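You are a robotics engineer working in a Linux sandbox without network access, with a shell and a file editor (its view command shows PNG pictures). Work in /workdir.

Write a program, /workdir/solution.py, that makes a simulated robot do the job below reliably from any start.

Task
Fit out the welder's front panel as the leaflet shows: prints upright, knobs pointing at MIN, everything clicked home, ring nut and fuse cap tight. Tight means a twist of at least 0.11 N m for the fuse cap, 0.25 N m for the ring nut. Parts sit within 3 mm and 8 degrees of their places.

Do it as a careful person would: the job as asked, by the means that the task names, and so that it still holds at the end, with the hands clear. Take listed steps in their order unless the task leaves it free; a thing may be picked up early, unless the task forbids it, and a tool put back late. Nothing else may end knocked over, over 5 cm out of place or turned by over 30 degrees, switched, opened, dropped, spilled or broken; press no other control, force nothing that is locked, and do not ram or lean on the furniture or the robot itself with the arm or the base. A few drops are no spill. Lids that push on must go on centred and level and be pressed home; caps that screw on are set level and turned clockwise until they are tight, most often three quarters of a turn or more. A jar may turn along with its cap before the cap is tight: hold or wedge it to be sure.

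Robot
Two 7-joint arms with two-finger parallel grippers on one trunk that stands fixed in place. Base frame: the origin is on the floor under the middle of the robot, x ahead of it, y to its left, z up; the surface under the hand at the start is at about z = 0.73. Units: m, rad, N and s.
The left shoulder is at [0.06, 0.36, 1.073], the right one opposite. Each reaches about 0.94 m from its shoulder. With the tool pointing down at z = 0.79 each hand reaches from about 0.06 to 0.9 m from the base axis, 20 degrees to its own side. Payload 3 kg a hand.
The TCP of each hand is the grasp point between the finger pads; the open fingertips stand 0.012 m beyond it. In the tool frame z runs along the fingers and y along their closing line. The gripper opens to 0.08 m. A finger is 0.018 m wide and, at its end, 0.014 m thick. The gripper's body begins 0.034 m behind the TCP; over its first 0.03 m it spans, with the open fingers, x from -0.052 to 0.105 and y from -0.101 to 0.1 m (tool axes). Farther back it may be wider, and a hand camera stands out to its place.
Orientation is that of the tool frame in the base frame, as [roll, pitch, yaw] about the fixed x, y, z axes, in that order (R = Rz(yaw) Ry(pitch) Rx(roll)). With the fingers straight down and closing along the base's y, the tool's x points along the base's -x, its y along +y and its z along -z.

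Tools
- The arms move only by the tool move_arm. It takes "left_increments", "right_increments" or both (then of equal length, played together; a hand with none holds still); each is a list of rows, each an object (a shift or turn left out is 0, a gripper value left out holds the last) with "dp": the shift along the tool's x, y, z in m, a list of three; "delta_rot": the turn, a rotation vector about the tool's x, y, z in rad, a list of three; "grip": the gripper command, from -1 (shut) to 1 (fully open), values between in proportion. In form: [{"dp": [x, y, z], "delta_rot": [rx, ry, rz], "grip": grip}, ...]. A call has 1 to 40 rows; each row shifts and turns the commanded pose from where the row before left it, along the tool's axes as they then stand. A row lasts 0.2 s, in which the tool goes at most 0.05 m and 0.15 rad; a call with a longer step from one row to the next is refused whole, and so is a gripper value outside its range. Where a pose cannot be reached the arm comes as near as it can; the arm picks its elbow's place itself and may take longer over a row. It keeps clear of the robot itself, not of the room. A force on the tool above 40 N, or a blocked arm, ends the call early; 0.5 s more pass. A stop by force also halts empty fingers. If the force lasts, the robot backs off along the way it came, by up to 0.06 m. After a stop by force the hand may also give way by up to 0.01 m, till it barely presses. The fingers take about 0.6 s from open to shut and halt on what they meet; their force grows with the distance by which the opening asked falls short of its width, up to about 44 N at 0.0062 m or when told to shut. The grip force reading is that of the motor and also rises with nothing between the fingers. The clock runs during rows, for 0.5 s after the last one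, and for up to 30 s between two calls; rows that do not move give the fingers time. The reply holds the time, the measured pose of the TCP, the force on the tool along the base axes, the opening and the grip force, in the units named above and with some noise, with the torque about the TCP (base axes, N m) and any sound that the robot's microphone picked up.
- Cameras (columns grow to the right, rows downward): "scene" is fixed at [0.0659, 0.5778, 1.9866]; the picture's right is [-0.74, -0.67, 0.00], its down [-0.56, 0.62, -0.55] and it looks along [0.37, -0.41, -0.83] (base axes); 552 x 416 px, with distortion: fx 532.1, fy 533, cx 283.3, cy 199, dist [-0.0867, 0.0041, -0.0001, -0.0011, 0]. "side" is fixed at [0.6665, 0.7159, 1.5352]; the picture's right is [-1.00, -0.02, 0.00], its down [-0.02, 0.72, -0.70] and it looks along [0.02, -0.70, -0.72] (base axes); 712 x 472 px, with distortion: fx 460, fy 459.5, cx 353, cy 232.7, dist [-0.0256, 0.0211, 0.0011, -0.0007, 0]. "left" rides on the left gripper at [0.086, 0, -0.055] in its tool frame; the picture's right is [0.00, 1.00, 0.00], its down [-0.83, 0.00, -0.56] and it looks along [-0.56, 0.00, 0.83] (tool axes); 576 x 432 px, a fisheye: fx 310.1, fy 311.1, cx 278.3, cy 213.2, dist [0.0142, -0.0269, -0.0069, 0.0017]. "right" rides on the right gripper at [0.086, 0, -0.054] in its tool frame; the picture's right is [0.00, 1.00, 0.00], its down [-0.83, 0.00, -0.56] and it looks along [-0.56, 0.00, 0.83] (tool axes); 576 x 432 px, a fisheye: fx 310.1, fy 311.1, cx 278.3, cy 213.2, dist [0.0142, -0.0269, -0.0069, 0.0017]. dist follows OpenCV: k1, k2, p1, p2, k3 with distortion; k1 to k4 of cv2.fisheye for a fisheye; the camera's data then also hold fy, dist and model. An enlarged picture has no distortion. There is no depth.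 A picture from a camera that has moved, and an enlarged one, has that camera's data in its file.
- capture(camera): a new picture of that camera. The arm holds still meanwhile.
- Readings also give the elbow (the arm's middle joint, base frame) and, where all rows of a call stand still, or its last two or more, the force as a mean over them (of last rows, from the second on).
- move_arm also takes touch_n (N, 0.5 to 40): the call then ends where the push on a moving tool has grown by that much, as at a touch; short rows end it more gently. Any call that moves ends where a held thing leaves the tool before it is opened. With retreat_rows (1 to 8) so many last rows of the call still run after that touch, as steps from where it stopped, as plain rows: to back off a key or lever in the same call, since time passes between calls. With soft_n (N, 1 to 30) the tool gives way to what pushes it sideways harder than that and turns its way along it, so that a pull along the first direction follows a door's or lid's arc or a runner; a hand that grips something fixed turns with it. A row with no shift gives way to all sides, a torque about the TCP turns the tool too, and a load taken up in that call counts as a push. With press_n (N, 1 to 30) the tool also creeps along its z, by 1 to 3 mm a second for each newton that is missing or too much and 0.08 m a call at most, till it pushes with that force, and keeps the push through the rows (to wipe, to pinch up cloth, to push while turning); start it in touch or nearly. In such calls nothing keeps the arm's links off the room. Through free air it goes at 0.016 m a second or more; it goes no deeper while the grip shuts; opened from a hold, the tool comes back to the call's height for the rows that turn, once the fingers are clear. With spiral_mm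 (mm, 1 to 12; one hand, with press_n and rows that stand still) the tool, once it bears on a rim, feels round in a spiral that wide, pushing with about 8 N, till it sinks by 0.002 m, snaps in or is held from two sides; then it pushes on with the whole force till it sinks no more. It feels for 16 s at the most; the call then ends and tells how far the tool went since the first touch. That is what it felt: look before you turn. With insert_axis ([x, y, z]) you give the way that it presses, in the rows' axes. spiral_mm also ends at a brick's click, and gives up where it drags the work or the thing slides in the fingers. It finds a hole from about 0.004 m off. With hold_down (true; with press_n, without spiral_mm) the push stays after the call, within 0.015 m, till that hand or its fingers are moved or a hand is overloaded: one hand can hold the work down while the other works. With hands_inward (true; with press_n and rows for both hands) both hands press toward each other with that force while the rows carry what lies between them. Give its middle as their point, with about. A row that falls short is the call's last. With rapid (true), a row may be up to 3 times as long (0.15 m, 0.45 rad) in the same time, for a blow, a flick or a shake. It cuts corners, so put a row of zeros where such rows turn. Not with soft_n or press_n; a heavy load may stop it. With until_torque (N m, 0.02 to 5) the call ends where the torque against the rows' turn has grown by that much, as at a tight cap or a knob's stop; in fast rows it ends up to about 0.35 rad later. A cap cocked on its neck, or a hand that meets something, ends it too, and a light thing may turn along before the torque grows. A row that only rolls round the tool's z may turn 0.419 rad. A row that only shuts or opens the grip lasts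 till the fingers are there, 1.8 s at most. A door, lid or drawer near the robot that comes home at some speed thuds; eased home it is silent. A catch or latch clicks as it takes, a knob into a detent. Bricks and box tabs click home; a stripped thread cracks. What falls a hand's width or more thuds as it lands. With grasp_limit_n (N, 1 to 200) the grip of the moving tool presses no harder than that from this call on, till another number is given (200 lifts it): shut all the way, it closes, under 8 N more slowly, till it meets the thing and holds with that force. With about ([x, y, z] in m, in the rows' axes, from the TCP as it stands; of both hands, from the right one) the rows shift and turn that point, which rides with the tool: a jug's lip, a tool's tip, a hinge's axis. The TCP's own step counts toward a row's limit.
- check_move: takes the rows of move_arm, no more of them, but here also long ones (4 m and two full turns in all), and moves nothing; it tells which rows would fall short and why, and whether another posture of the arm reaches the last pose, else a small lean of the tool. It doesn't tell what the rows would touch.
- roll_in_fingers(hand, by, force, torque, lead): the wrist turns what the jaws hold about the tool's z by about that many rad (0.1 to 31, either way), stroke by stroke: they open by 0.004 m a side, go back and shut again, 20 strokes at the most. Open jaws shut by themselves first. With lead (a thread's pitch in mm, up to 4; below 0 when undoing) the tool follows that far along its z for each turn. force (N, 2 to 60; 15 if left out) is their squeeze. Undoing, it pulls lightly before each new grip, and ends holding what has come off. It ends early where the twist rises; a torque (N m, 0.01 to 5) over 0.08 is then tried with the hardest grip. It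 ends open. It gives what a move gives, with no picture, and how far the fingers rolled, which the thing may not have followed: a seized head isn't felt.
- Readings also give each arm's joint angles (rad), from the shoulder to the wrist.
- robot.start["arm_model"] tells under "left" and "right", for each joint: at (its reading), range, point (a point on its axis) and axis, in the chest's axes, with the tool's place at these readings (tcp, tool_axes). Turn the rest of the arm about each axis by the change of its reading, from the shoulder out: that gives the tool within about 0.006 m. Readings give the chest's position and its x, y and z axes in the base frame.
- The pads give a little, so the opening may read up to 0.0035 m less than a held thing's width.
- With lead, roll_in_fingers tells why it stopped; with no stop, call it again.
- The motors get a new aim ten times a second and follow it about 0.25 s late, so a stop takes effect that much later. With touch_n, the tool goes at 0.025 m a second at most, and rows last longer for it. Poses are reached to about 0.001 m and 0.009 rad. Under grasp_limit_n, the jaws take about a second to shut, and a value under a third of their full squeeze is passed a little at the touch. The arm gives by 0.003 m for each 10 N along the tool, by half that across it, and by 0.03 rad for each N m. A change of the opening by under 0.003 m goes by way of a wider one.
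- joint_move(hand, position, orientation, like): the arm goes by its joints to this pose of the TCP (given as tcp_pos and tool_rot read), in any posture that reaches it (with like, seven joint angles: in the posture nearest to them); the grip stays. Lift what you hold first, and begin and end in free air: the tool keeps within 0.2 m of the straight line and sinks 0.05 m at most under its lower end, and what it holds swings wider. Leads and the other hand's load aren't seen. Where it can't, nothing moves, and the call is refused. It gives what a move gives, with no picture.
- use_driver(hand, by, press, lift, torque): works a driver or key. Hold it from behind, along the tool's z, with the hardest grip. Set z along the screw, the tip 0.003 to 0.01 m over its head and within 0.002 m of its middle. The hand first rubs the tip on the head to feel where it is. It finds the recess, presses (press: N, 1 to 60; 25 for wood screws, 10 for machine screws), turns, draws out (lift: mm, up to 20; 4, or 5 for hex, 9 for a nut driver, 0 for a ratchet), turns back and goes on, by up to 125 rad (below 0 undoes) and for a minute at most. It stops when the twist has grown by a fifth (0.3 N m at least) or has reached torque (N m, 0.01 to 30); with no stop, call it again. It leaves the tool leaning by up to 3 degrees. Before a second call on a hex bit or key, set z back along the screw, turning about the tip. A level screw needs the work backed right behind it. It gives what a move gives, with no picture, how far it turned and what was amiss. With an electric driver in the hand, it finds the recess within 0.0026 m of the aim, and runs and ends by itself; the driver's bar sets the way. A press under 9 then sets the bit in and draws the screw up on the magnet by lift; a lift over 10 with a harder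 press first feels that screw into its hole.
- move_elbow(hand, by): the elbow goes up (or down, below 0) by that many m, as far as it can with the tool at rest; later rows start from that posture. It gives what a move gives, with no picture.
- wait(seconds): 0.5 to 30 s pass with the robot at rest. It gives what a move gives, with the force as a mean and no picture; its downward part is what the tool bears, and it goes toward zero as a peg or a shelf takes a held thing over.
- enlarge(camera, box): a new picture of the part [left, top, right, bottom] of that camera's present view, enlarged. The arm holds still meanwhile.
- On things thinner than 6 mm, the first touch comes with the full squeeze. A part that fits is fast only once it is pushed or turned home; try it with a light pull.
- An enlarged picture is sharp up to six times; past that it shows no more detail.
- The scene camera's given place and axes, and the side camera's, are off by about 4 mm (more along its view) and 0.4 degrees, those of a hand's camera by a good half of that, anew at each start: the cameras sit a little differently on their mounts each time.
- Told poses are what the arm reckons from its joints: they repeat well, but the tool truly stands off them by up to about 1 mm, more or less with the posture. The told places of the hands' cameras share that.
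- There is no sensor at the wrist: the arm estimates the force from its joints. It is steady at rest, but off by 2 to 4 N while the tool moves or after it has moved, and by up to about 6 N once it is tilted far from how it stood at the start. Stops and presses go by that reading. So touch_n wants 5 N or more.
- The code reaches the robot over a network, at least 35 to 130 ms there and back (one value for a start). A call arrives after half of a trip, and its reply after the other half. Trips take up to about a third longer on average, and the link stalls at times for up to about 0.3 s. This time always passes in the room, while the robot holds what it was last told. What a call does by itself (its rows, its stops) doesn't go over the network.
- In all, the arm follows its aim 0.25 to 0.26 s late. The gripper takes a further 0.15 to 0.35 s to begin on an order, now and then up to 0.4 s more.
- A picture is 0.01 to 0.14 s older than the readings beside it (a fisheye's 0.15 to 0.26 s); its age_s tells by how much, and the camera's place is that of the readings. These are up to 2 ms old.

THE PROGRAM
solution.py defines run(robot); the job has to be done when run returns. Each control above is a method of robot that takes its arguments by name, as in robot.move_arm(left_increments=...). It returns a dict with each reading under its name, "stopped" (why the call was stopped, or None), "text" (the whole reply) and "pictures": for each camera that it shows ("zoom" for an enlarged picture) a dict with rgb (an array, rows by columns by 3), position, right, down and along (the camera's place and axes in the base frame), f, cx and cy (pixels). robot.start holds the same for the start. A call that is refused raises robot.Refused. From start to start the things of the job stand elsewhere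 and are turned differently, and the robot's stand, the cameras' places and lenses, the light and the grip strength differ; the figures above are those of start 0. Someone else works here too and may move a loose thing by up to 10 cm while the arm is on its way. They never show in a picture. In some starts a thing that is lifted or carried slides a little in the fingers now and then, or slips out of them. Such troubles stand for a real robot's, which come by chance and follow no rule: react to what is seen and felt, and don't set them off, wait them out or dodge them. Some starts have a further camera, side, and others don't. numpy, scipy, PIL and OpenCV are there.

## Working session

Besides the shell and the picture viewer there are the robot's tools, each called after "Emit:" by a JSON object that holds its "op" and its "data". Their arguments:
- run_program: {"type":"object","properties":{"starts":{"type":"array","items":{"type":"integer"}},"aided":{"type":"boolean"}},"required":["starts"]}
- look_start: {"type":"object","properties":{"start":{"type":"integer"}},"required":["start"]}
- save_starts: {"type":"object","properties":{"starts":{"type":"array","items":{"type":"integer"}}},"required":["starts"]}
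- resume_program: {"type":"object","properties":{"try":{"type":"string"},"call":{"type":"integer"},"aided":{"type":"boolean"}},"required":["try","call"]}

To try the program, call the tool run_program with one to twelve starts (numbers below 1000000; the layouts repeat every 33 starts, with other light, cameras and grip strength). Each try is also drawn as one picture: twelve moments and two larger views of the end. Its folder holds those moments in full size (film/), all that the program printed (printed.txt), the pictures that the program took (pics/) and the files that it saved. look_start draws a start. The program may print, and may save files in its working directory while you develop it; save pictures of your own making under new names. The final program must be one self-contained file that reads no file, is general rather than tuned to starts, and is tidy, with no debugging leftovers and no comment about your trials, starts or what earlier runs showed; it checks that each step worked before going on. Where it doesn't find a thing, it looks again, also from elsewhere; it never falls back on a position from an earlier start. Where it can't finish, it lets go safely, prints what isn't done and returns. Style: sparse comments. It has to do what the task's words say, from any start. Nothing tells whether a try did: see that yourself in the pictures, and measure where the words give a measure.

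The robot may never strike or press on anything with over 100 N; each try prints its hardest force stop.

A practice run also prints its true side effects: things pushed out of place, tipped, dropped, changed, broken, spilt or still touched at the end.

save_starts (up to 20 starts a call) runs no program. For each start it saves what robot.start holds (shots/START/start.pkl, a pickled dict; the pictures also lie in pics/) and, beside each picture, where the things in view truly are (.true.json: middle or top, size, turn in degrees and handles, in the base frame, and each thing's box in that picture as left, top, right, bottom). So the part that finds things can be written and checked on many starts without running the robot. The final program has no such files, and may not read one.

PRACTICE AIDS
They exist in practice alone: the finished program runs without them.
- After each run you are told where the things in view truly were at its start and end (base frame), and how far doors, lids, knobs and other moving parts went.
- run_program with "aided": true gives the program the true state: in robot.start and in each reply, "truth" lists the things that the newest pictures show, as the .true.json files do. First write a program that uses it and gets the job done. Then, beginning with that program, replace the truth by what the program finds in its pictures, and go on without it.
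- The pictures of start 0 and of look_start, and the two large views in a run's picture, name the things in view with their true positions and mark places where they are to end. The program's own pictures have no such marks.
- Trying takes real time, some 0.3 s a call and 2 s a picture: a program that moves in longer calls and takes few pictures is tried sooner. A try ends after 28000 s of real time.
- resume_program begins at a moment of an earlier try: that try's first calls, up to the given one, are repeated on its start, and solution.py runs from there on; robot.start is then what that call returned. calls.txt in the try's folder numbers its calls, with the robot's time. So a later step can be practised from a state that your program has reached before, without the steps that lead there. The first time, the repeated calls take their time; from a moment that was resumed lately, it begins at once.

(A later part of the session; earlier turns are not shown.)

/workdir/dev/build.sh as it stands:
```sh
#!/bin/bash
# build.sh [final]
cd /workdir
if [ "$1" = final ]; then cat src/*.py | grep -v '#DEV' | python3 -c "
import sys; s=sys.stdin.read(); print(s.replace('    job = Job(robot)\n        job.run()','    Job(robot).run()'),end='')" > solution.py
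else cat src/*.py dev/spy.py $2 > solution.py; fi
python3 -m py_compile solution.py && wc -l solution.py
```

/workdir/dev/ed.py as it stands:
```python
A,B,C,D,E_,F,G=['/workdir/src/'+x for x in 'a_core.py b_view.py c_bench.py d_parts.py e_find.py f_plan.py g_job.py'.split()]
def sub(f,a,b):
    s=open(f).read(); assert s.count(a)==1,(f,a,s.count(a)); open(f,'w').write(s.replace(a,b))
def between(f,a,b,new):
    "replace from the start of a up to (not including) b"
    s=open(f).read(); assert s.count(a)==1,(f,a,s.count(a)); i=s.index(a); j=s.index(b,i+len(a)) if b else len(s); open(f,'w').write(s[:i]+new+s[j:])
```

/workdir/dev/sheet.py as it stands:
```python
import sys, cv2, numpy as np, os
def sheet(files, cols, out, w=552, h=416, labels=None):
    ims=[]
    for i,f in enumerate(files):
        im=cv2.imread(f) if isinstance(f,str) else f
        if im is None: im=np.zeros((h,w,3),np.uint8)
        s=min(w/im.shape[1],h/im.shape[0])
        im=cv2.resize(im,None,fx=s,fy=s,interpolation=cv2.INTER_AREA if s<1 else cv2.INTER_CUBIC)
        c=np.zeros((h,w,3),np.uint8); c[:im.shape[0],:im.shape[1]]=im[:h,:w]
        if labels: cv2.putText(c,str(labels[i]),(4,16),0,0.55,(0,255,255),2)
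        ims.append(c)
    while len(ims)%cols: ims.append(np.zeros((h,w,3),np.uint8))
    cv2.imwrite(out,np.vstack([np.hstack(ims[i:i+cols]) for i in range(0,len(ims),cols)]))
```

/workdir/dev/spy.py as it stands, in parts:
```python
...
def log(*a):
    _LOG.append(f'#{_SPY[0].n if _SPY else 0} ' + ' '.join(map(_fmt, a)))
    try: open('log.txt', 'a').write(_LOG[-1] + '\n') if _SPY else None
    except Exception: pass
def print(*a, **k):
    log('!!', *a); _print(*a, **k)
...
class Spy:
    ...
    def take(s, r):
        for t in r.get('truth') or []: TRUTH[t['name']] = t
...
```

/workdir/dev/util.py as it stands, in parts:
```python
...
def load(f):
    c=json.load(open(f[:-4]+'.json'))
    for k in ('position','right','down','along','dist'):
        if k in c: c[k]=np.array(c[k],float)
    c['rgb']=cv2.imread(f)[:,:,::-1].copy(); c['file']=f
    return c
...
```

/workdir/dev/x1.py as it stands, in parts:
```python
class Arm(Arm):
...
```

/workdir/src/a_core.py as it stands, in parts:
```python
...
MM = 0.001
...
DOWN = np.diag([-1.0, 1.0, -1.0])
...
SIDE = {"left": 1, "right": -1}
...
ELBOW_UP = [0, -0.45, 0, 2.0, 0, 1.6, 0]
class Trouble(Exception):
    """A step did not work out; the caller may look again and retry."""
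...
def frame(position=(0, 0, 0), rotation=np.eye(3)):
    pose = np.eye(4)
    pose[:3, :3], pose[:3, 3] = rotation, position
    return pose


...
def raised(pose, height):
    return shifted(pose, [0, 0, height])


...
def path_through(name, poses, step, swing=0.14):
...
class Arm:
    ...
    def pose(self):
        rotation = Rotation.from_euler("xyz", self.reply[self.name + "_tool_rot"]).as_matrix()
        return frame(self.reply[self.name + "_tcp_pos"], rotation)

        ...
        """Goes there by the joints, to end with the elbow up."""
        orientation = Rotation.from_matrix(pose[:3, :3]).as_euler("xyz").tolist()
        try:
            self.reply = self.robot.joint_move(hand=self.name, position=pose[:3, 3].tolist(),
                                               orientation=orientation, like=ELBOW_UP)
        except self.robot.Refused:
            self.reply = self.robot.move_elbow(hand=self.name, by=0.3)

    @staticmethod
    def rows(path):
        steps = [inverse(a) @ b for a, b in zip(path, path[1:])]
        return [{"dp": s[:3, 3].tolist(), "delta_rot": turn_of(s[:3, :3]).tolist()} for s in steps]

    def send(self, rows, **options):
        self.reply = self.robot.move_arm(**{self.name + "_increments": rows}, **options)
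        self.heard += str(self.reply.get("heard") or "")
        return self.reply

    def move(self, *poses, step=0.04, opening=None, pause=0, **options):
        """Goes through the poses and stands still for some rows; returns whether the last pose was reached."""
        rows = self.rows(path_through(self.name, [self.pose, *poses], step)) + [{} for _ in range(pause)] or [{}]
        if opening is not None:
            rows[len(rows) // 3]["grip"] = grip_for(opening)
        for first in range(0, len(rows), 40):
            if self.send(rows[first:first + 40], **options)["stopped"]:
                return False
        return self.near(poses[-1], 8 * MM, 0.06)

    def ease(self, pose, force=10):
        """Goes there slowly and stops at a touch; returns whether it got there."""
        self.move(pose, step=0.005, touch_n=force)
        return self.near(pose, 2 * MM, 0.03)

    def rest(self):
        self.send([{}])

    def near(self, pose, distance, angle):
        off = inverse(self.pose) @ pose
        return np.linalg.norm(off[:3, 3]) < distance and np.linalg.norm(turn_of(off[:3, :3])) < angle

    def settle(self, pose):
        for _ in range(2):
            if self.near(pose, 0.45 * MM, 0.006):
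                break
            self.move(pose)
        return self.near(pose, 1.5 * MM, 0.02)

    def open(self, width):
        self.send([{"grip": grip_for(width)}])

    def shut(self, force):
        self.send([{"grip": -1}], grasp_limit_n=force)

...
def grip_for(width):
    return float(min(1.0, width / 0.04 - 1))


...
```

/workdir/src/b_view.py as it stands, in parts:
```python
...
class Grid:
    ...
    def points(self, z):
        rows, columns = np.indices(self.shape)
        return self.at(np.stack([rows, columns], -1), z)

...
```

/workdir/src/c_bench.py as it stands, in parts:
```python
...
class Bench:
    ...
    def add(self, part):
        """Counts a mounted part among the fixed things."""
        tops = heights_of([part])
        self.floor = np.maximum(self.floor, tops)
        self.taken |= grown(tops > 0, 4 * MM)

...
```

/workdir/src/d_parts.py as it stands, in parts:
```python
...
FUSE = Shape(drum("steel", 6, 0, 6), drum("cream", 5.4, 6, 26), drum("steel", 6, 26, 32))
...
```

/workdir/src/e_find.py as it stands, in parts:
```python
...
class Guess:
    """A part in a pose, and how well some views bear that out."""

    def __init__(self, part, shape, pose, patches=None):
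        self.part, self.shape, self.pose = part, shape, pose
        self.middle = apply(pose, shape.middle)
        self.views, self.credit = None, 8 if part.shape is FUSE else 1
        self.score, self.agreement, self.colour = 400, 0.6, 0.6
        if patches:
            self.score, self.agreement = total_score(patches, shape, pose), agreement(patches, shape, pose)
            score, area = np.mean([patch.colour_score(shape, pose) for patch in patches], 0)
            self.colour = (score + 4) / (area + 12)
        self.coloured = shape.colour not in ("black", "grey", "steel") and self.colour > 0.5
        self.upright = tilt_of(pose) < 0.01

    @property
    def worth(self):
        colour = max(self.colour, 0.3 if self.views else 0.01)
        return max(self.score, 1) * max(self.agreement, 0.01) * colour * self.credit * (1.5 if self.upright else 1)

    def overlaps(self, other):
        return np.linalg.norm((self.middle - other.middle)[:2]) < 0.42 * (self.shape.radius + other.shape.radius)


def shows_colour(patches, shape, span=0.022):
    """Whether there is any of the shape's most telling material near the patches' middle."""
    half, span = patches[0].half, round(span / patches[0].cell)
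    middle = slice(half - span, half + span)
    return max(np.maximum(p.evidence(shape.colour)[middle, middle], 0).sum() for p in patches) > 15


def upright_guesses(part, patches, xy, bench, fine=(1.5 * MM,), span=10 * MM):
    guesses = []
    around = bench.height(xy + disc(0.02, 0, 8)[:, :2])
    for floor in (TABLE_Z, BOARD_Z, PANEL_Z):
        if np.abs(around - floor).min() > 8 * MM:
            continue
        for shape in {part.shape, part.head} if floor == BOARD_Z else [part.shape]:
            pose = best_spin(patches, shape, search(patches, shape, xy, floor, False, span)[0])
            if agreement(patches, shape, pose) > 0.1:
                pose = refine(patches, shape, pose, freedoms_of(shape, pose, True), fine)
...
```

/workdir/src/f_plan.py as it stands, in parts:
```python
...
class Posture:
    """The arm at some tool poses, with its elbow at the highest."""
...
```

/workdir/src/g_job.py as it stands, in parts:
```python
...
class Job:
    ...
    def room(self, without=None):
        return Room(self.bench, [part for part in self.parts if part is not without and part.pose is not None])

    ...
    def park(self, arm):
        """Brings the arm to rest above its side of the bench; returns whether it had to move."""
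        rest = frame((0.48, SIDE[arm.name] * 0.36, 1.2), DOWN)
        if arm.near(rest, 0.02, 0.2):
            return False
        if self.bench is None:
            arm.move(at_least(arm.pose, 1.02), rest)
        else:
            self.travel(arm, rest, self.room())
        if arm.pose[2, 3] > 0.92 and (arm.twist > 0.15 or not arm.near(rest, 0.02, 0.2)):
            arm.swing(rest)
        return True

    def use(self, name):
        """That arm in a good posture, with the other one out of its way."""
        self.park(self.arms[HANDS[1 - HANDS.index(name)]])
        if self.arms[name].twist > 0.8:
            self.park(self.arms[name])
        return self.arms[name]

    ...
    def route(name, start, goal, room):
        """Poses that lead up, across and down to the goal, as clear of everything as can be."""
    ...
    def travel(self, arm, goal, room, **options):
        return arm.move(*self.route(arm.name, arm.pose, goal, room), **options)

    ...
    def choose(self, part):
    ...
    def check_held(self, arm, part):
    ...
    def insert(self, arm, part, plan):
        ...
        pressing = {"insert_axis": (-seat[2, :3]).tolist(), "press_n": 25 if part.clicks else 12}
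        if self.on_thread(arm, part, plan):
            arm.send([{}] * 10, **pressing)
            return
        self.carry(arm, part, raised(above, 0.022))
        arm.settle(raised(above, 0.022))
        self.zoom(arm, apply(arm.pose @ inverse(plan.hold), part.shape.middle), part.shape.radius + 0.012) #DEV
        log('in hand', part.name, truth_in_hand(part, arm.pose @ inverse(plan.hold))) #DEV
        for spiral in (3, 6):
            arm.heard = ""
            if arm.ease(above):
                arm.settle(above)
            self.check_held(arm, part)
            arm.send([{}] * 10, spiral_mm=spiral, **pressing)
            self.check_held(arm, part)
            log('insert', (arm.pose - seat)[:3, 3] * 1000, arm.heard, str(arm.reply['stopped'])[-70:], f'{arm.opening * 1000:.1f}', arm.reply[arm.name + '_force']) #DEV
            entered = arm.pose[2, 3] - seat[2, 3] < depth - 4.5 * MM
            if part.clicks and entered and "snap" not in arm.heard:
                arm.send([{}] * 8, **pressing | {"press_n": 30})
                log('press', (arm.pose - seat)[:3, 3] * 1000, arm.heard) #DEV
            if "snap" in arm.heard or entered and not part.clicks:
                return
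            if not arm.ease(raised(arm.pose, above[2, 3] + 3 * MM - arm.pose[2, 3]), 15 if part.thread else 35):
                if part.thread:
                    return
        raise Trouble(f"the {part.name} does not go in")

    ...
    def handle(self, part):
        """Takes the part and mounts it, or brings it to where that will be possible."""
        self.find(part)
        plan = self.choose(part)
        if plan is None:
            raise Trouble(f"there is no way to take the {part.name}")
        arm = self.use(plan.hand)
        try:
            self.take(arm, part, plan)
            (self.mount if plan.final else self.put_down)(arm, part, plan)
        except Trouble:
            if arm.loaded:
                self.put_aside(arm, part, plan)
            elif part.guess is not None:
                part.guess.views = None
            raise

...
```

```bash
cd /workdir && cp -r src /tmp/src_bak3 && cat > /tmp/e4.py <<'EOF'
exec(open('/workdir/dev/ed.py').read())
between(A, "    @property\n    def twist(self):", "    @staticmethod\n    def rows", '''    @property
    def joints(self):
        return np.array(self.reply[self.name + "_joint angles"])

    @property
    def elbow_out(self):
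        return SIDE[self.name] * self.reply[self.name + "_elbow"][1]

    def swing(self, pose, posture):
        """Goes there by the joints."""
        orientation = Rotation.from_matrix(pose[:3, :3]).as_euler("xyz").tolist()
        try:
            self.reply = self.robot.joint_move(hand=self.name, position=pose[:3, 3].tolist(),
                                               orientation=orientation, like=list(map(float, posture)))
        except self.robot.Refused:
            self.reply = self.robot.move_elbow(hand=self.name, by=0.3)

    def tuck(self):
        """Turning the tool makes the elbow drift outward; this brings it back."""
        if self.elbow_out > SIDE[self.name] * Posture(self.name, self.pose[None]).elbow[0, 1] + 0.012:
            twist = np.clip(self.joints[2], -0.45, 0.45)
            self.swing(self.pose, self.joints + twist * np.array([1.3, 0, -1.5, 0, 0, 0, 0]))
            self.rest()

''')
between(A, "    def move(self, *poses", "    def ease", '''    def move(self, *poses, step=0.04, opening=None, pause=0, leeway=np.inf, **options):
        """Goes through the poses and stands still for some rows; returns whether the last pose was reached.

        leeway: how far out the elbow may go."""
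        rows = self.rows(path_through(self.name, [self.pose, *poses], step)) + [{} for _ in range(pause)] or [{}]
        if opening is not None:
            rows[len(rows) // 3]["grip"] = grip_for(opening)
        while rows:
            drifts = [0.09 * np.linalg.norm(row.get("delta_rot", 0)) + 0.35 * np.linalg.norm(row.get("dp", 0))
                      for row in rows[:40]]
            count = max(np.searchsorted(np.cumsum(drifts), leeway - self.elbow_out), 3)
            if self.send(rows[:count], **options)["stopped"]:
                return False
            rows = rows[count:]
            if self.elbow_out > leeway - 0.045:
                self.tuck()
        return self.near(poses[-1], 8 * MM, 0.06)

''')
sub(A, "return self.near(pose, 1.5 * MM, 0.02)", "return self.near(pose, 2.2 * MM, 0.03)")
sub(G, "(arm.twist > 0.15 or not arm.near(rest, 0.02, 0.2)):\n            arm.swing(rest)", "(abs(arm.joints[2]) > 0.15 or not arm.near(rest, 0.02, 0.2)):\n            arm.swing(rest, ELBOW_UP)")
sub(G, "self.arms[name].twist > 0.8", "abs(self.arms[name].joints[2]) > 0.8")
sub(G, "        return arm.move(*self.route(arm.name, arm.pose, goal, room), **options)", '''        wall = self.bench.left if arm.name == "left" else -self.bench.right
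        return arm.move(*self.route(arm.name, arm.pose, goal, room), leeway=wall - 0.105, **options)''')
between(G, "        for spiral in (3, 6):", "            if not arm.ease(raised(arm.pose, above[2, 3]", '''        # Feeling about in a hole that a loose part has already found would only drag it askew.
        loose = not (part.clicks or part.thread or part.shape is FUSE)
        for spiral in [{}] * loose + [{"spiral_mm": 3}, {"spiral_mm": 6}]:
            arm.heard = ""
            if arm.ease(above):
                arm.settle(above)
            self.check_held(arm, part)
            arm.send([{}] * 10, **spiral, **pressing)
            why = str(arm.reply['stopped'])[-130:-43] #DEV
            self.check_held(arm, part)
            log('insert', spiral.get('spiral_mm'), (arm.pose - seat)[:3, 3] * 1000, arm.heard, f'{arm.opening * 1000:.1f}', arm.reply[arm.name + '_force'], why) #DEV
            entered = arm.pose[2, 3] - seat[2, 3] < (depth - 4.5 * MM if spiral else 3 * MM)
            if part.clicks and entered and "snap" not in arm.heard:
                arm.send([{}] * 8, **pressing | {"press_n": 30})
                log('press', (arm.pose - seat)[:3, 3] * 1000, arm.heard) #DEV
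            if "snap" in arm.heard or entered and not part.clicks:
                return
''')
between(G, "        plan = self.choose(part)\n        if plan is None:", "        except Trouble:\n            if arm.loaded", '''        plan = self.choose(part)
        if plan is None:
            part.guess.views = None
            raise Trouble(f"there is no way to take the {part.name}")
        arm = self.use(plan.hand)
        try:
            self.take(arm, part, plan)
            (self.mount if plan.final else self.put_down)(arm, part, plan)
''')
EOF
python3 /tmp/e4.py; grep -n "twist" src/*.py dev/spy.py; cat src/c_bench.py
```

```text
src/a_core.py:146:            twist = np.clip(self.joints[2], -0.45, 0.45)
src/a_core.py:147:            self.swing(self.pose, self.joints + twist * np.array([1.3, 0, -1.5, 0, 0, 0, 0]))
src/d_parts.py:150:        thread: its lead (mm), how far it screws down (mm) and the twist to give it (N m)."""


# ---------------------------------------------------------------- the panel and the bench

PANEL_Z, BOARD_Z = TABLE_Z + 0.041, TABLE_Z + 0.024
# The panel's prints in its own frame (x right, y up, mm): middle of the ink, width, height.
PRINTS = np.array([
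    (-87.86, 90.12, 38, 9), (-17.83, 90.11, 33, 9), (47.92, 89.82, 25, 9), (99.37, 90.21, 39, 8),
    (-87.47, 36.03, 49, 8), (-18.48, 36.14, 56, 7), (48, 16, 22, 22), (100, 16, 22, 22),
    (46.58, -1.87, 37, 8), (99.26, -1.71, 26, 9), (104.15, -77.92, 30, 9), (32.03, -95.68, 39, 8),
    (-48, -92, 13, 13), (-100, -92, 13, 4), (-107.23, -18.73, 15, 7), (-37.29, -18.76, 15, 7),
    (-69.69, -18.75, 16, 6), (0.47, -18.76, 16, 6)])
BENCH = Grid((0.2, 1.2), (-0.9, 0.8), 2 * MM)


def disc_kernel(diameter, cell=BENCH.cell):
    size = int(round(diameter / cell)) | 1
    return cv2.getStructuringElement(cv2.MORPH_ELLIPSE, (size, size))


def opened(mask, diameter):
    return cv2.morphologyEx(mask.astype(np.uint8), cv2.MORPH_OPEN, disc_kernel(diameter)) > 0


def grown(mask, margin):
    return cv2.dilate(mask.astype(np.uint8), disc_kernel(2 * margin)) > 0


def ink(view, points, cell):
    """Bright thin strokes as they lie on a plane."""
    grey, seen = view.resample(view.rgb.max(2).astype(np.float32), points)
    size = int(6 * MM / cell) | 1
    return cv2.morphologyEx(grey, cv2.MORPH_TOPHAT, np.ones((size, size), np.uint8)), seen


def print_pattern(points):
    """Where the panel has ink, at points in its frame."""
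    pattern = np.zeros(points.shape[:-1], np.float32)
    for x, y, width, height in PRINTS * MM:
        dx, dy = np.abs(points[..., 0] - x), np.abs(points[..., 1] - y)
        ring = width == height > 20 * MM
        pattern[np.abs(np.hypot(dx, dy) - 9 * MM) < 2 * MM if ring else (dx < width / 2) & (dy < height / 2)] = 1
    return pattern


def blend(views, grid, z, measure):
    """The mean of measure(view, points) over the views, the steeper ones counting more."""
    points = grid.points(z)
    total, weights = np.zeros(grid.shape), np.full(grid.shape, 1e-9)
    for view in views:
        values, seen = measure(view, points)
        rays = view.position - points
        weight = seen * (rays[..., 2] / np.linalg.norm(rays, axis=-1)) ** 6
        total += weight * values
        weights += weight
    return (total / weights).astype(np.float32)


def like(tone, spread):
    def measure(view, points):
        tones, seen = view.resample(view.tones, points)
        return likeness(tones, tone, spread), seen
    return measure


def find_panel(views):
    """The panel's pose from its pattern of prints, or None."""
    face = cv2.blur(blend(views, BENCH, PANEL_Z, like(PANEL_FACE, 0.2)), (9, 9))
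    strokes = blend(views, BENCH, PANEL_Z, lambda view, points: ink(view, points, BENCH.cell))
    strokes = cv2.GaussianBlur(np.sqrt(strokes) * np.minimum(face * 4, 1), (0, 0), 1)
    window = Grid((-0.17, 0.17), (-0.17, 0.17), BENCH.cell)
    best = (0.3, None)
    for yaw in np.arange(-180, 180, 2) * DEG:
        local = window.points(0) @ yawed(yaw)
        inside = (np.abs(local[..., 0]) < 0.13) & (np.abs(local[..., 1]) < 0.103)
        pattern = cv2.GaussianBlur(print_pattern(local), (0, 0), 1)
        pattern = (pattern - pattern[inside].mean()) * inside
        scores = cv2.matchTemplate(strokes, pattern, cv2.TM_CCORR) / np.abs(pattern).sum()
        _, score, _, (column, row) = cv2.minMaxLoc(scores)
        if score > best[0]:
            best = score, frame(BENCH.at((row, column), PANEL_Z) - [*window.origin, 0], yawed(yaw))
    return best[1]


def print_sightings(view, panel):
    """The prints that a view shows clearly: their points on the panel, and their pixels."""
    grid = Grid((-0.15, 0.15), (-0.12, 0.12), 0.5 * MM)
    local = grid.points(0)
    strokes, seen = ink(view, apply(panel, local), grid.cell)
    strokes *= seen
    pattern = print_pattern(local)[24:-24, 24:-24]
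    scores = cv2.matchTemplate(np.sqrt(strokes), pattern - pattern.mean(), cv2.TM_CCORR)
    shift = np.array(cv2.minMaxLoc(scores)[3][::-1]) - 24
    points, pixels = [], []
    for x, y, width, height in PRINTS * MM:
        middle = grid.cells((x, y)) + shift
        for _ in range(2):
            low, high = (np.round(middle + side * (np.array([width, height]) / 2 + 2 * MM) / grid.cell).astype(int)
                         for side in (-1, 1))
            window = slice(max(low[0], 0), high[0] + 1), slice(max(low[1], 0), high[1] + 1)
            bright = np.percentile(strokes[window], 95)
            if not seen[window].all() or bright < 15:
                break
            middle = ndimage.center_of_mass(np.clip(strokes[window] / bright - 0.3, 0, 0.5)) + np.maximum(low, 0)
        else:
            if np.linalg.norm(middle - shift - grid.cells((x, y))) * grid.cell < 3 * MM:
                points.append((x, y, 0))
                pixels.append(view.project(apply(panel, grid.at(middle, 0))))
    return np.array(points), np.array(pixels)


def calibrate(views, panel):
    """Fits the hand cameras' mounts and the panel's pose to the prints.

    Returns the panel's pose and its pose as each arm reckons places; None if the prints are not clear."""
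    hands = {view.arm.name: view.arm for view in views}
    for _ in range(2):
        sightings = [(view, *print_sightings(view, panel)) for view in views]
        sightings = [s for s in sightings if len(s[1]) >= 6]
        if {s[0].arm.name for s in sightings} != set(HANDS):
            return None, None

        def panels(x):
            common = frame(panel[:3, 3] + x[:3], yawed(x[3]) @ panel[:3, :3])
            return common, {"left": shifted(common, x[4:7]), "right": shifted(common, -x[4:7])}

        def misfit(x):
            common, own = panels(x)
            mounts, wobbles = dict(zip(HANDS, x[7:19].reshape(2, 6))), x[19:].reshape(-1, 6)
            errors = [[(common[2, 3] - PANEL_Z) / (0.5 * MM)], x[4:7] / (0.4 * MM),
                      x[7:19] / np.tile([3 * MM] * 3 + [0.004] * 3, 2),
                      (wobbles / ([0.3 * MM] * 3 + [0.001] * 3)).ravel()]
            for (view, points, pixels), wobble in zip(sightings, wobbles):
                view.place(mounts[view.arm.name] + wobble)
                off = (view.project(apply(own[view.arm.name], points)) - pixels).ravel() / 0.25
                errors.append(off / (1 + off ** 2 / 4) ** 0.25)
            return np.concatenate(errors)

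        start = np.zeros(19 + 6 * len(sightings))
        start[7:19] = np.concatenate([hands[name].correction for name in HANDS])
        fit = least_squares(misfit, start, x_scale=MM, max_nfev=15)
        panel, own = panels(fit.x)
        for name, mount in zip(HANDS, fit.x[7:19].reshape(2, 6)):
            hands[name].correction = mount
        for view in views:
            view.place(view.arm.correction)
    DEBUG['cal'] = fit, sightings #DEV
    return panel, own


def mat_seen(views):
    """Cells of the bench where some view shows bare mat."""
    points = BENCH.points(TABLE_Z)
    best = np.zeros(BENCH.shape, np.float32)
    for view in views:
        values, seen = like(MAT, 0.14)(view, points)
        best = np.maximum(best, values * seen)
    return opened(best > 0.5, 10 * MM)


def mat_extent(mat):
    """The near, far, right and left limits of the mat; there may be walls beyond them."""
    broad = opened(mat, 40 * MM)
    rows, columns = np.nonzero(broad.sum(1) > 40)[0], np.nonzero(broad.sum(0) > 40)[0]
    if not len(rows) or not len(columns):
        raise Trouble("the bench is not in view")
    (near, right, _), (far, left, _) = BENCH.at([(rows[0], columns[0]), (rows[-1], columns[-1])], 0)
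    return near, far, right, left


def heights_of(parts):
    tops = np.zeros(BENCH.shape, np.float32)
    bodies = [apply(part.pose, body) for part in parts for body in part.shape.bodies]
    for body in sorted(bodies, key=lambda body: body[:, 2].max()):
        BENCH.fill(tops, body, body[:, 2].max())
    return tops


class Bench:
    """Heights of everything but the loose parts."""

    def __init__(self, views, panel):
        points = BENCH.points(TABLE_Z)
        mat = mat_seen(views)
        self.pose, self.taken = panel, np.zeros(BENCH.shape, bool)
        self.near, self.far, self.right, self.left = mat_extent(mat)
        self.inside = ((points[..., :2] > (self.near + 0.02, self.right + 0.015))
                       & (points[..., :2] < (self.far - 0.03, self.left - 0.015))).all(-1)
        local = np.abs(apply(inverse(panel), points)[..., :2]) / MM
        self.jig = (local < (158, 118)).all(-1)
        self.panel = (local < (135, 105)).all(-1)
        self.boards = self.find_boards(views, (local < (520, 260)).all(-1) & ~self.jig)
        self.floor = np.full(BENCH.shape, TABLE_Z, np.float32)
        self.floor[self.jig] = TABLE_Z + 7 * MM
        self.floor[(local < (145, 103)).all(-1)] = PANEL_Z - 5 * MM
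        self.floor[self.panel] = PANEL_Z
        self.floor[self.boards] = BOARD_Z
        for x, y, radius, height in PANEL_FITTINGS:
            BENCH.fill(self.floor, apply(panel, (disc(2 * radius, 0) + (x, y, 0)) * MM), PANEL_Z + height * MM)

        covered = ~mat & ~grown(self.jig | self.boards, 14 * MM)
        covered |= ~opened(~covered, 30 * MM) & ~grown(self.jig | self.boards, 60 * MM)
        self.foreign = ndimage.binary_opening(covered, np.ones((35, 35)))
        behind = self.foreign & (points[..., 0] > panel[0, 3] + 0.125)
        self.floor[self.foreign] = TABLE_Z + 50 * MM
        # A tent card rises steeply from its front edge.
        rise = np.cumsum(behind, 0) * BENCH.cell * 3.0
        self.floor[behind] = TABLE_Z + np.clip(rise, 0.01, 0.275)[behind]
        self.floor[(points[..., 0] > self.far + 0.01) | (points[..., 1] < self.right - 0.005)] = 2.0

    def add(self, part):
        """Counts a mounted part among the fixed things."""
        tops = heights_of([part])
        self.floor = np.maximum(self.floor, tops)
        self.taken |= grown(tops > 0, 4 * MM)

    def height(self, points, heights=None):
        heights = self.floor if heights is None else heights
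        cells = np.round(BENCH.cells(points)).astype(int)
        return heights[np.clip(cells[..., 0], 0, BENCH.shape[0] - 1), np.clip(cells[..., 1], 0, BENCH.shape[1] - 1)]

    def in_sight(self, points, eye):
        rays = eye - points
        rays /= np.linalg.norm(rays, axis=-1, keepdims=True)
        clear = np.ones(points.shape[:-1], bool)
        for distance in (0.004, 0.012, 0.022, 0.035, 0.08, 0.15):
            passing = points + rays * distance
            clear &= passing[..., 2] > self.height(passing) - 2 * MM
        return clear

    def find_boards(self, views, region):
        beige = blend(views, BENCH, BOARD_Z, like(BOARD, 0.07)) > 0.4
        labels, count = ndimage.label(opened(ndimage.binary_fill_holes(beige & region), 24 * MM))
        boards = np.zeros(BENCH.shape, np.uint8)
        for label in range(1, count + 1):
            cells = np.argwhere(labels == label)
            box = cv2.minAreaRect(cells.astype(np.float32))
            if len(cells) * BENCH.cell ** 2 > 0.03 and max(box[1]) * BENCH.cell < 0.24:
                BENCH.fill(boards, BENCH.at(cv2.boxPoints(box), 0), 1)
        return boards > 0


def disc(diameter, z, count=20):
    angles = np.arange(count) * 2 * math.pi / count
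    return np.column_stack([np.cos(angles) * diameter / 2, np.sin(angles) * diameter / 2, np.full(count, z)])


# What stands up from the panel: x, y, radius, height (mm).
PANEL_FITTINGS = [(32, -60, 20, 10), (104, -56, 11, 8), (-88, 4, 6, 14), (-18, 4, 6, 14),
                  (-141, 41, 10, 6), (141, 41, 10, 6), (-141, -26, 10, 6), (141, -26, 10, 6)]
```

```bash
cd /workdir && python3 - <<'EOF'
import pickle,glob,numpy as np
for d in sorted(glob.glob('runs/023_*')):
    b=pickle.load(open(d+'/data.pkl','rb')); B=b['bench']; print(d[-3:],[round(B[k],3) for k in('near','far','right','left')],np.round(b['panel'][:2,3],3))
EOF
cat src/b_view.py
```

```text
101 [np.float64(0.266), np.float64(1.088), np.float64(-0.63), np.float64(0.798)] [ 0.71  -0.069]
104 [np.float64(0.224), np.float64(1.04), np.float64(-0.728), np.float64(0.798)] [ 0.66 -0.17]
105 [np.float64(0.224), np.float64(1.04), np.float64(-0.63), np.float64(0.798)] [ 0.661 -0.069]
110 [np.float64(0.222), np.float64(1.04), np.float64(-0.53), np.float64(0.798)] [0.661 0.029]
118 [np.float64(0.268), np.float64(1.088), np.float64(-0.728), np.float64(0.798)] [ 0.71 -0.17]
122 [np.float64(0.222), np.float64(1.038), np.float64(-0.58), np.float64(0.798)] [ 0.659 -0.02 ]
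123 [np.float64(0.268), np.float64(1.088), np.float64(-0.58), np.float64(0.798)] [ 0.71 -0.02]
125 [np.float64(0.224), np.float64(1.04), np.float64(-0.53), np.float64(0.798)] [0.66 0.03]
126 [np.float64(0.224), np.float64(1.038), np.float64(-0.628), np.float64(0.798)] [ 0.659 -0.071]
128 [np.float64(0.224), np.float64(1.04), np.float64(-0.628), np.float64(0.798)] [ 0.66  -0.069]
131 [np.float64(0.224), np.float64(1.044), np.float64(-0.53), np.float64(0.798)] [0.66 0.03]
t99 [np.float64(0.226), np.float64(1.038), np.float64(-0.628), np.float64(0.798)] [ 0.659 -0.07 ]


# ---------------------------------------------------------------- pictures

MAT_HUES = np.array([-0.34, -0.07])
MAT, BOARD, PANEL_FACE = np.array([[0, 0, 0], [0.55, 0.32, 0], [-0.1, 0.18, 0.33]])


def likeness(tones, tone, spread):
    return np.exp(-((tones[..., 1] - tone[1]) ** 2 + (tones[..., 2] - tone[2]) ** 2) / spread ** 2)


def corners(x, y, z):
    return np.array([[a, b, c] for a in x for b in y for c in z], float)


def finger_blocks(opening):
    """Convex pieces of the two fingers, as corner points in the tool frame."""
    blocks = []
    for side in (-1, 1):
        def level(z, half_width, inner, outer):
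            return corners((-half_width, half_width), side * (opening / 2 / MM + np.array([inner, outer])), (z,))
        blocks.append(np.vstack([level(12, 9, 0, 12), level(-7, 9.5, 0, 17)]) * MM)
        blocks.append(np.vstack([level(-5, 10, 3, 17), level(-24, 11, 5, 27), level(-36, 11, -2, 28)]) * MM)
    return blocks


class View:
    """One picture with the place of its camera."""

    def __init__(self, picture, arm):
        self.arm, self.tool, self.opening = arm, arm.pose, arm.opening
        self.rgb = np.ascontiguousarray(picture["rgb"], np.uint8)
        self.told = camera_frame(picture)
        self.focal = np.array([picture["f"], picture.get("fy", picture["f"])])
        self.centre = np.array([picture["cx"], picture["cy"]]) - 0.4
        self.fisheye = picture["dist"] if picture.get("model") == "fisheye" else None
        self.place(arm.correction)
        self.valid = self.unobstructed()
        self.tones = self.balanced()
        self.changed = np.zeros(self.valid.shape, np.float32)

    def place(self, correction):
        self.pose = self.told @ frame(correction[:3], turn(correction[3:]))
        self.position = self.pose[:3, 3]

    def project(self, points):
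        local = (np.asarray(points) - self.position) @ self.pose[:3, :3]
        return lens_pixels(local, self.focal, self.centre, self.fisheye)

    def rays(self, pixels):
        flat = (np.asarray(pixels, float) - self.centre) / self.focal
        depth = np.ones(flat.shape[:-1] + (1,))
        if self.fisheye is not None:
            seen = angle = np.linalg.norm(flat, axis=-1, keepdims=True) + 1e-9
            for _ in range(5):
                angle = seen / fisheye_stretch(angle, self.fisheye)
            flat, depth = flat / seen * np.sin(angle), np.cos(angle)
        return np.concatenate([flat, depth], -1) @ self.pose[:3, :3].T

    def on_level(self, pixels, z):
        rays = self.rays(pixels)
        return self.position + rays * ((z - self.position[2]) / np.minimum(rays[..., 2:], -1e-3))

    def unobstructed(self):
        height, width = self.rgb.shape[:2]
        valid = np.ones((height, width), np.uint8)
        if self.fisheye is not None:
            rows, columns = np.ogrid[:height, :width]
            valid[np.hypot(columns - self.centre[0], rows - self.centre[1]) > 305] = 0
        palm = [corners((0.01, 0.028), (y, y + 0.02), (-0.05, -0.034)) for y in np.arange(-0.1, 0.09, 0.02)]
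        for block in finger_blocks(self.opening) + palm:
            pixels = np.clip(self.project(apply(self.tool, block)), -3000, 3000)
            cv2.fillConvexPoly(valid, cv2.convexHull(pixels.astype(np.int32)), 0)
        margin = 2 * int(self.focal[0] * 0.012) + 1
        return cv2.erode(valid, np.ones((margin, margin), np.uint8)) if self.fisheye is not None else valid

    def balanced(self):
        """Brightness and two hues (log scale), relative to the bench mat."""
        logs = np.log(cv2.GaussianBlur(self.rgb.astype(np.float32), (0, 0), 0.7) + 10)
        tones = np.dstack([logs.mean(2), logs[..., 0] - logs[..., 1], logs[..., 2] - logs[..., 1]])
        sample = tones[::3, ::3][self.valid[::3, ::3] > 0]
        if self.fisheye is not None:
            mat = np.linalg.norm(sample[:, 1:] - MAT_HUES, axis=1) < 0.18
            if mat.mean() > 0.2:
                self.arm.mat_tones.append(np.median(sample[mat], 0))
        usual, *hues = np.median(self.arm.mat_tones or [np.r_[np.median(sample[:, 0]), MAT_HUES]], 0)
        levels = [sample[np.linalg.norm(sample[:, 1:] - hues - tone[1:], axis=1) < 0.06, 0] - tone[0]
                  for tone in (MAT, BOARD, PANEL_FACE)]
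        levels = np.concatenate(levels)
        level = np.clip(np.median(levels) if len(levels) > 0.05 * len(sample) else usual, usual - 0.25, usual + 0.4)
        return tones - np.float32([level, *hues])

    def compare(self, earlier):
        """Notes what looks different from an earlier view from the same place."""
        points = self.on_level(np.dstack(np.indices(self.valid.shape)[::-1]), TABLE_Z + 0.03)
        before, seen = earlier.resample(earlier.tones, points)
        low, high = (limit(before, np.ones((3, 3), np.uint8)) for limit in (cv2.erode, cv2.dilate))
        excess = np.maximum(low - self.tones, self.tones - high) / np.float32([0.3, 0.14, 0.14])
        self.changed = np.clip(2 * excess.max(2) - 0.6, 0, 1) * seen

    def resample(self, image, points):
        """The image's values at a grid of points, and where they are in view."""
        pixels = self.project(points).astype(np.float32)
        values = cv2.remap(image, pixels[..., 0], pixels[..., 1], cv2.INTER_LINEAR)
        return values, cv2.remap(self.valid, pixels[..., 0], pixels[..., 1], cv2.INTER_NEAREST) > 0


def fisheye_stretch(angle, k):
    square = angle * angle
    return 1 + square * (k[0] + square * (k[1] + square * (k[2] + square * k[3])))


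def lens_pixels(local, focal, centre, fisheye):
    if fisheye is None:
        return centre + focal * local[..., :2] / np.maximum(local[..., 2:], 1e-3)
    radius = np.linalg.norm(local[..., :2], axis=-1, keepdims=True) + 1e-9
    angle = np.minimum(np.arctan2(radius, local[..., 2:]), 1.3)
    return centre + focal * local[..., :2] / radius * angle * fisheye_stretch(angle, fisheye)


class Grid:
    """A level raster over the table: rows run along x, columns along y."""

    def __init__(self, x, y, cell):
        self.origin, self.cell = np.array([x[0], y[0]]), cell
        self.shape = round((x[1] - x[0]) / cell), round((y[1] - y[0]) / cell)

    def points(self, z):
        rows, columns = np.indices(self.shape)
        return self.at(np.stack([rows, columns], -1), z)

    def at(self, cells, z):
        xy = self.origin + np.asarray(cells) * self.cell
        return np.concatenate([xy, np.full(xy.shape[:-1] + (1,), z)], -1)

    def cells(self, points):
        return (np.asarray(points)[..., :2] - self.origin) / self.cell

    def fill(self, image, points, value):
        outline = cv2.convexHull(np.round(self.cells(points)[:, ::-1] * 16).astype(np.int32))
        cv2.fillConvexPoly(image, outline, value, shift=4)
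```

```bash
cd /workdir && export OMP_NUM_THREADS=1 && python3 - <<'EOF'
exec(open('/workdir/dev/ed.py').read())
sub(C, "        self.floor[(points[..., 0] > self.far + 0.01) | (points[..., 1] < self.right - 0.005)] = 2.0\n",
 "        x, y, _ = np.moveaxis(points, -1, 0)\n        self.floor[(x > self.far + 0.01) | (y < self.right - 0.005) | (y > self.left + 0.005)] = 2.0\n")
EOF
cat > dev/x2.py <<'EOF'

# ---- forced drops
DROP_P = 0.36
_carry = Job.carry
def carry(self, arm, part, goal):
    if not hasattr(self, 'rng'):
        self.rng = np.random.default_rng(int(self.robot.start['pictures']['scene']['rgb'].sum()) + DROP_SEED); self.dropped = set()
    if part.name not in self.dropped:
        self.dropped.add(part.name)
        if self.rng.random() < DROP_P * (1.6 if part.shape is FUSE else 1):
            path = path_through(arm.name, [arm.pose, *self.route(arm.name, arm.pose, goal, self.room())], 0.04)
            k = int(self.rng.integers(1, len(path)))
            if k > 2: arm.move(*path[1:k - 1], leeway=(self.bench.left if arm.name == 'left' else -self.bench.right) - 0.105)
            rows = Arm.rows([arm.pose] + path[max(k - 1, 1):k + 2]) or [{}]
            rows[0]['grip'] = grip_for(arm.opening + 0.014)
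            arm.send(rows); arm.rest(); arm.shut(200)
            log('DROP', part.name, arm.pose[:3, 3])
            self.check_held(arm, part)
    return _carry(self, arm, part, goal)
Job.carry = carry
DROP_SEED = 0
EOF
dev/build.sh dev dev/x2.py && cat > /tmp/t12.py <<'EOF'
exec(open('/workdir/dev/off.py').read())
class R:
    Refused=Exception
    def move_arm(s,**k): print('rows',len(k['right_increments'])); return s.r
    def joint_move(s,**k): print(k); return s.r
a=Arm.__new__(Arm); a.robot=R(); a.name='right'; a.heard=''
a.reply=a.robot.r={'right_tcp_pos':[.72,-.33,.91],'right_tool_rot':[-3.11,.24,-2.42],'right_joint angles':[-.51,.53,.57,1.93,-.26,.57,-.55],'right_elbow':[.27,-.39,1.31],'stopped':None}
print(a.move(frame((.5,-.2,.9),DOWN),leeway=.425,pause=2)); print(a.move(frame((.5,-.2,.9),DOWN),pause=2))
EOF
python3 /tmp/t12.py | cut -c1-250
```

```text
2286 solution.py
rows 3
{'hand': 'right', 'position': [0.72, -0.33, 0.91], 'orientation': [-3.11, 0.24, -2.4199999999999995], 'like': [0.07500000000000007, 0.53, -0.1050000000000001, 1.93, -0.26, 0.57, -0.55]}
rows 1
rows 3
{'hand': 'right', 'position': [0.72, -0.33, 0.91], 'orientation': [-3.11, 0.24, -2.4199999999999995], 'like': [0.07500000000000007, 0.53, -0.1050000000000001, 1.93, -0.26, 0.57, -0.55]}
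rows 1
rows 3
{'hand': 'right', 'position': [0.72, -0.33, 0.91], 'orientation': [-3.11, 0.24, -2.4199999999999995], 'like': [0.07500000000000007, 0.53, -0.1050000000000001, 1.93, -0.26, 0.57, -0.55]}
rows 1
False
rows 9
False
```

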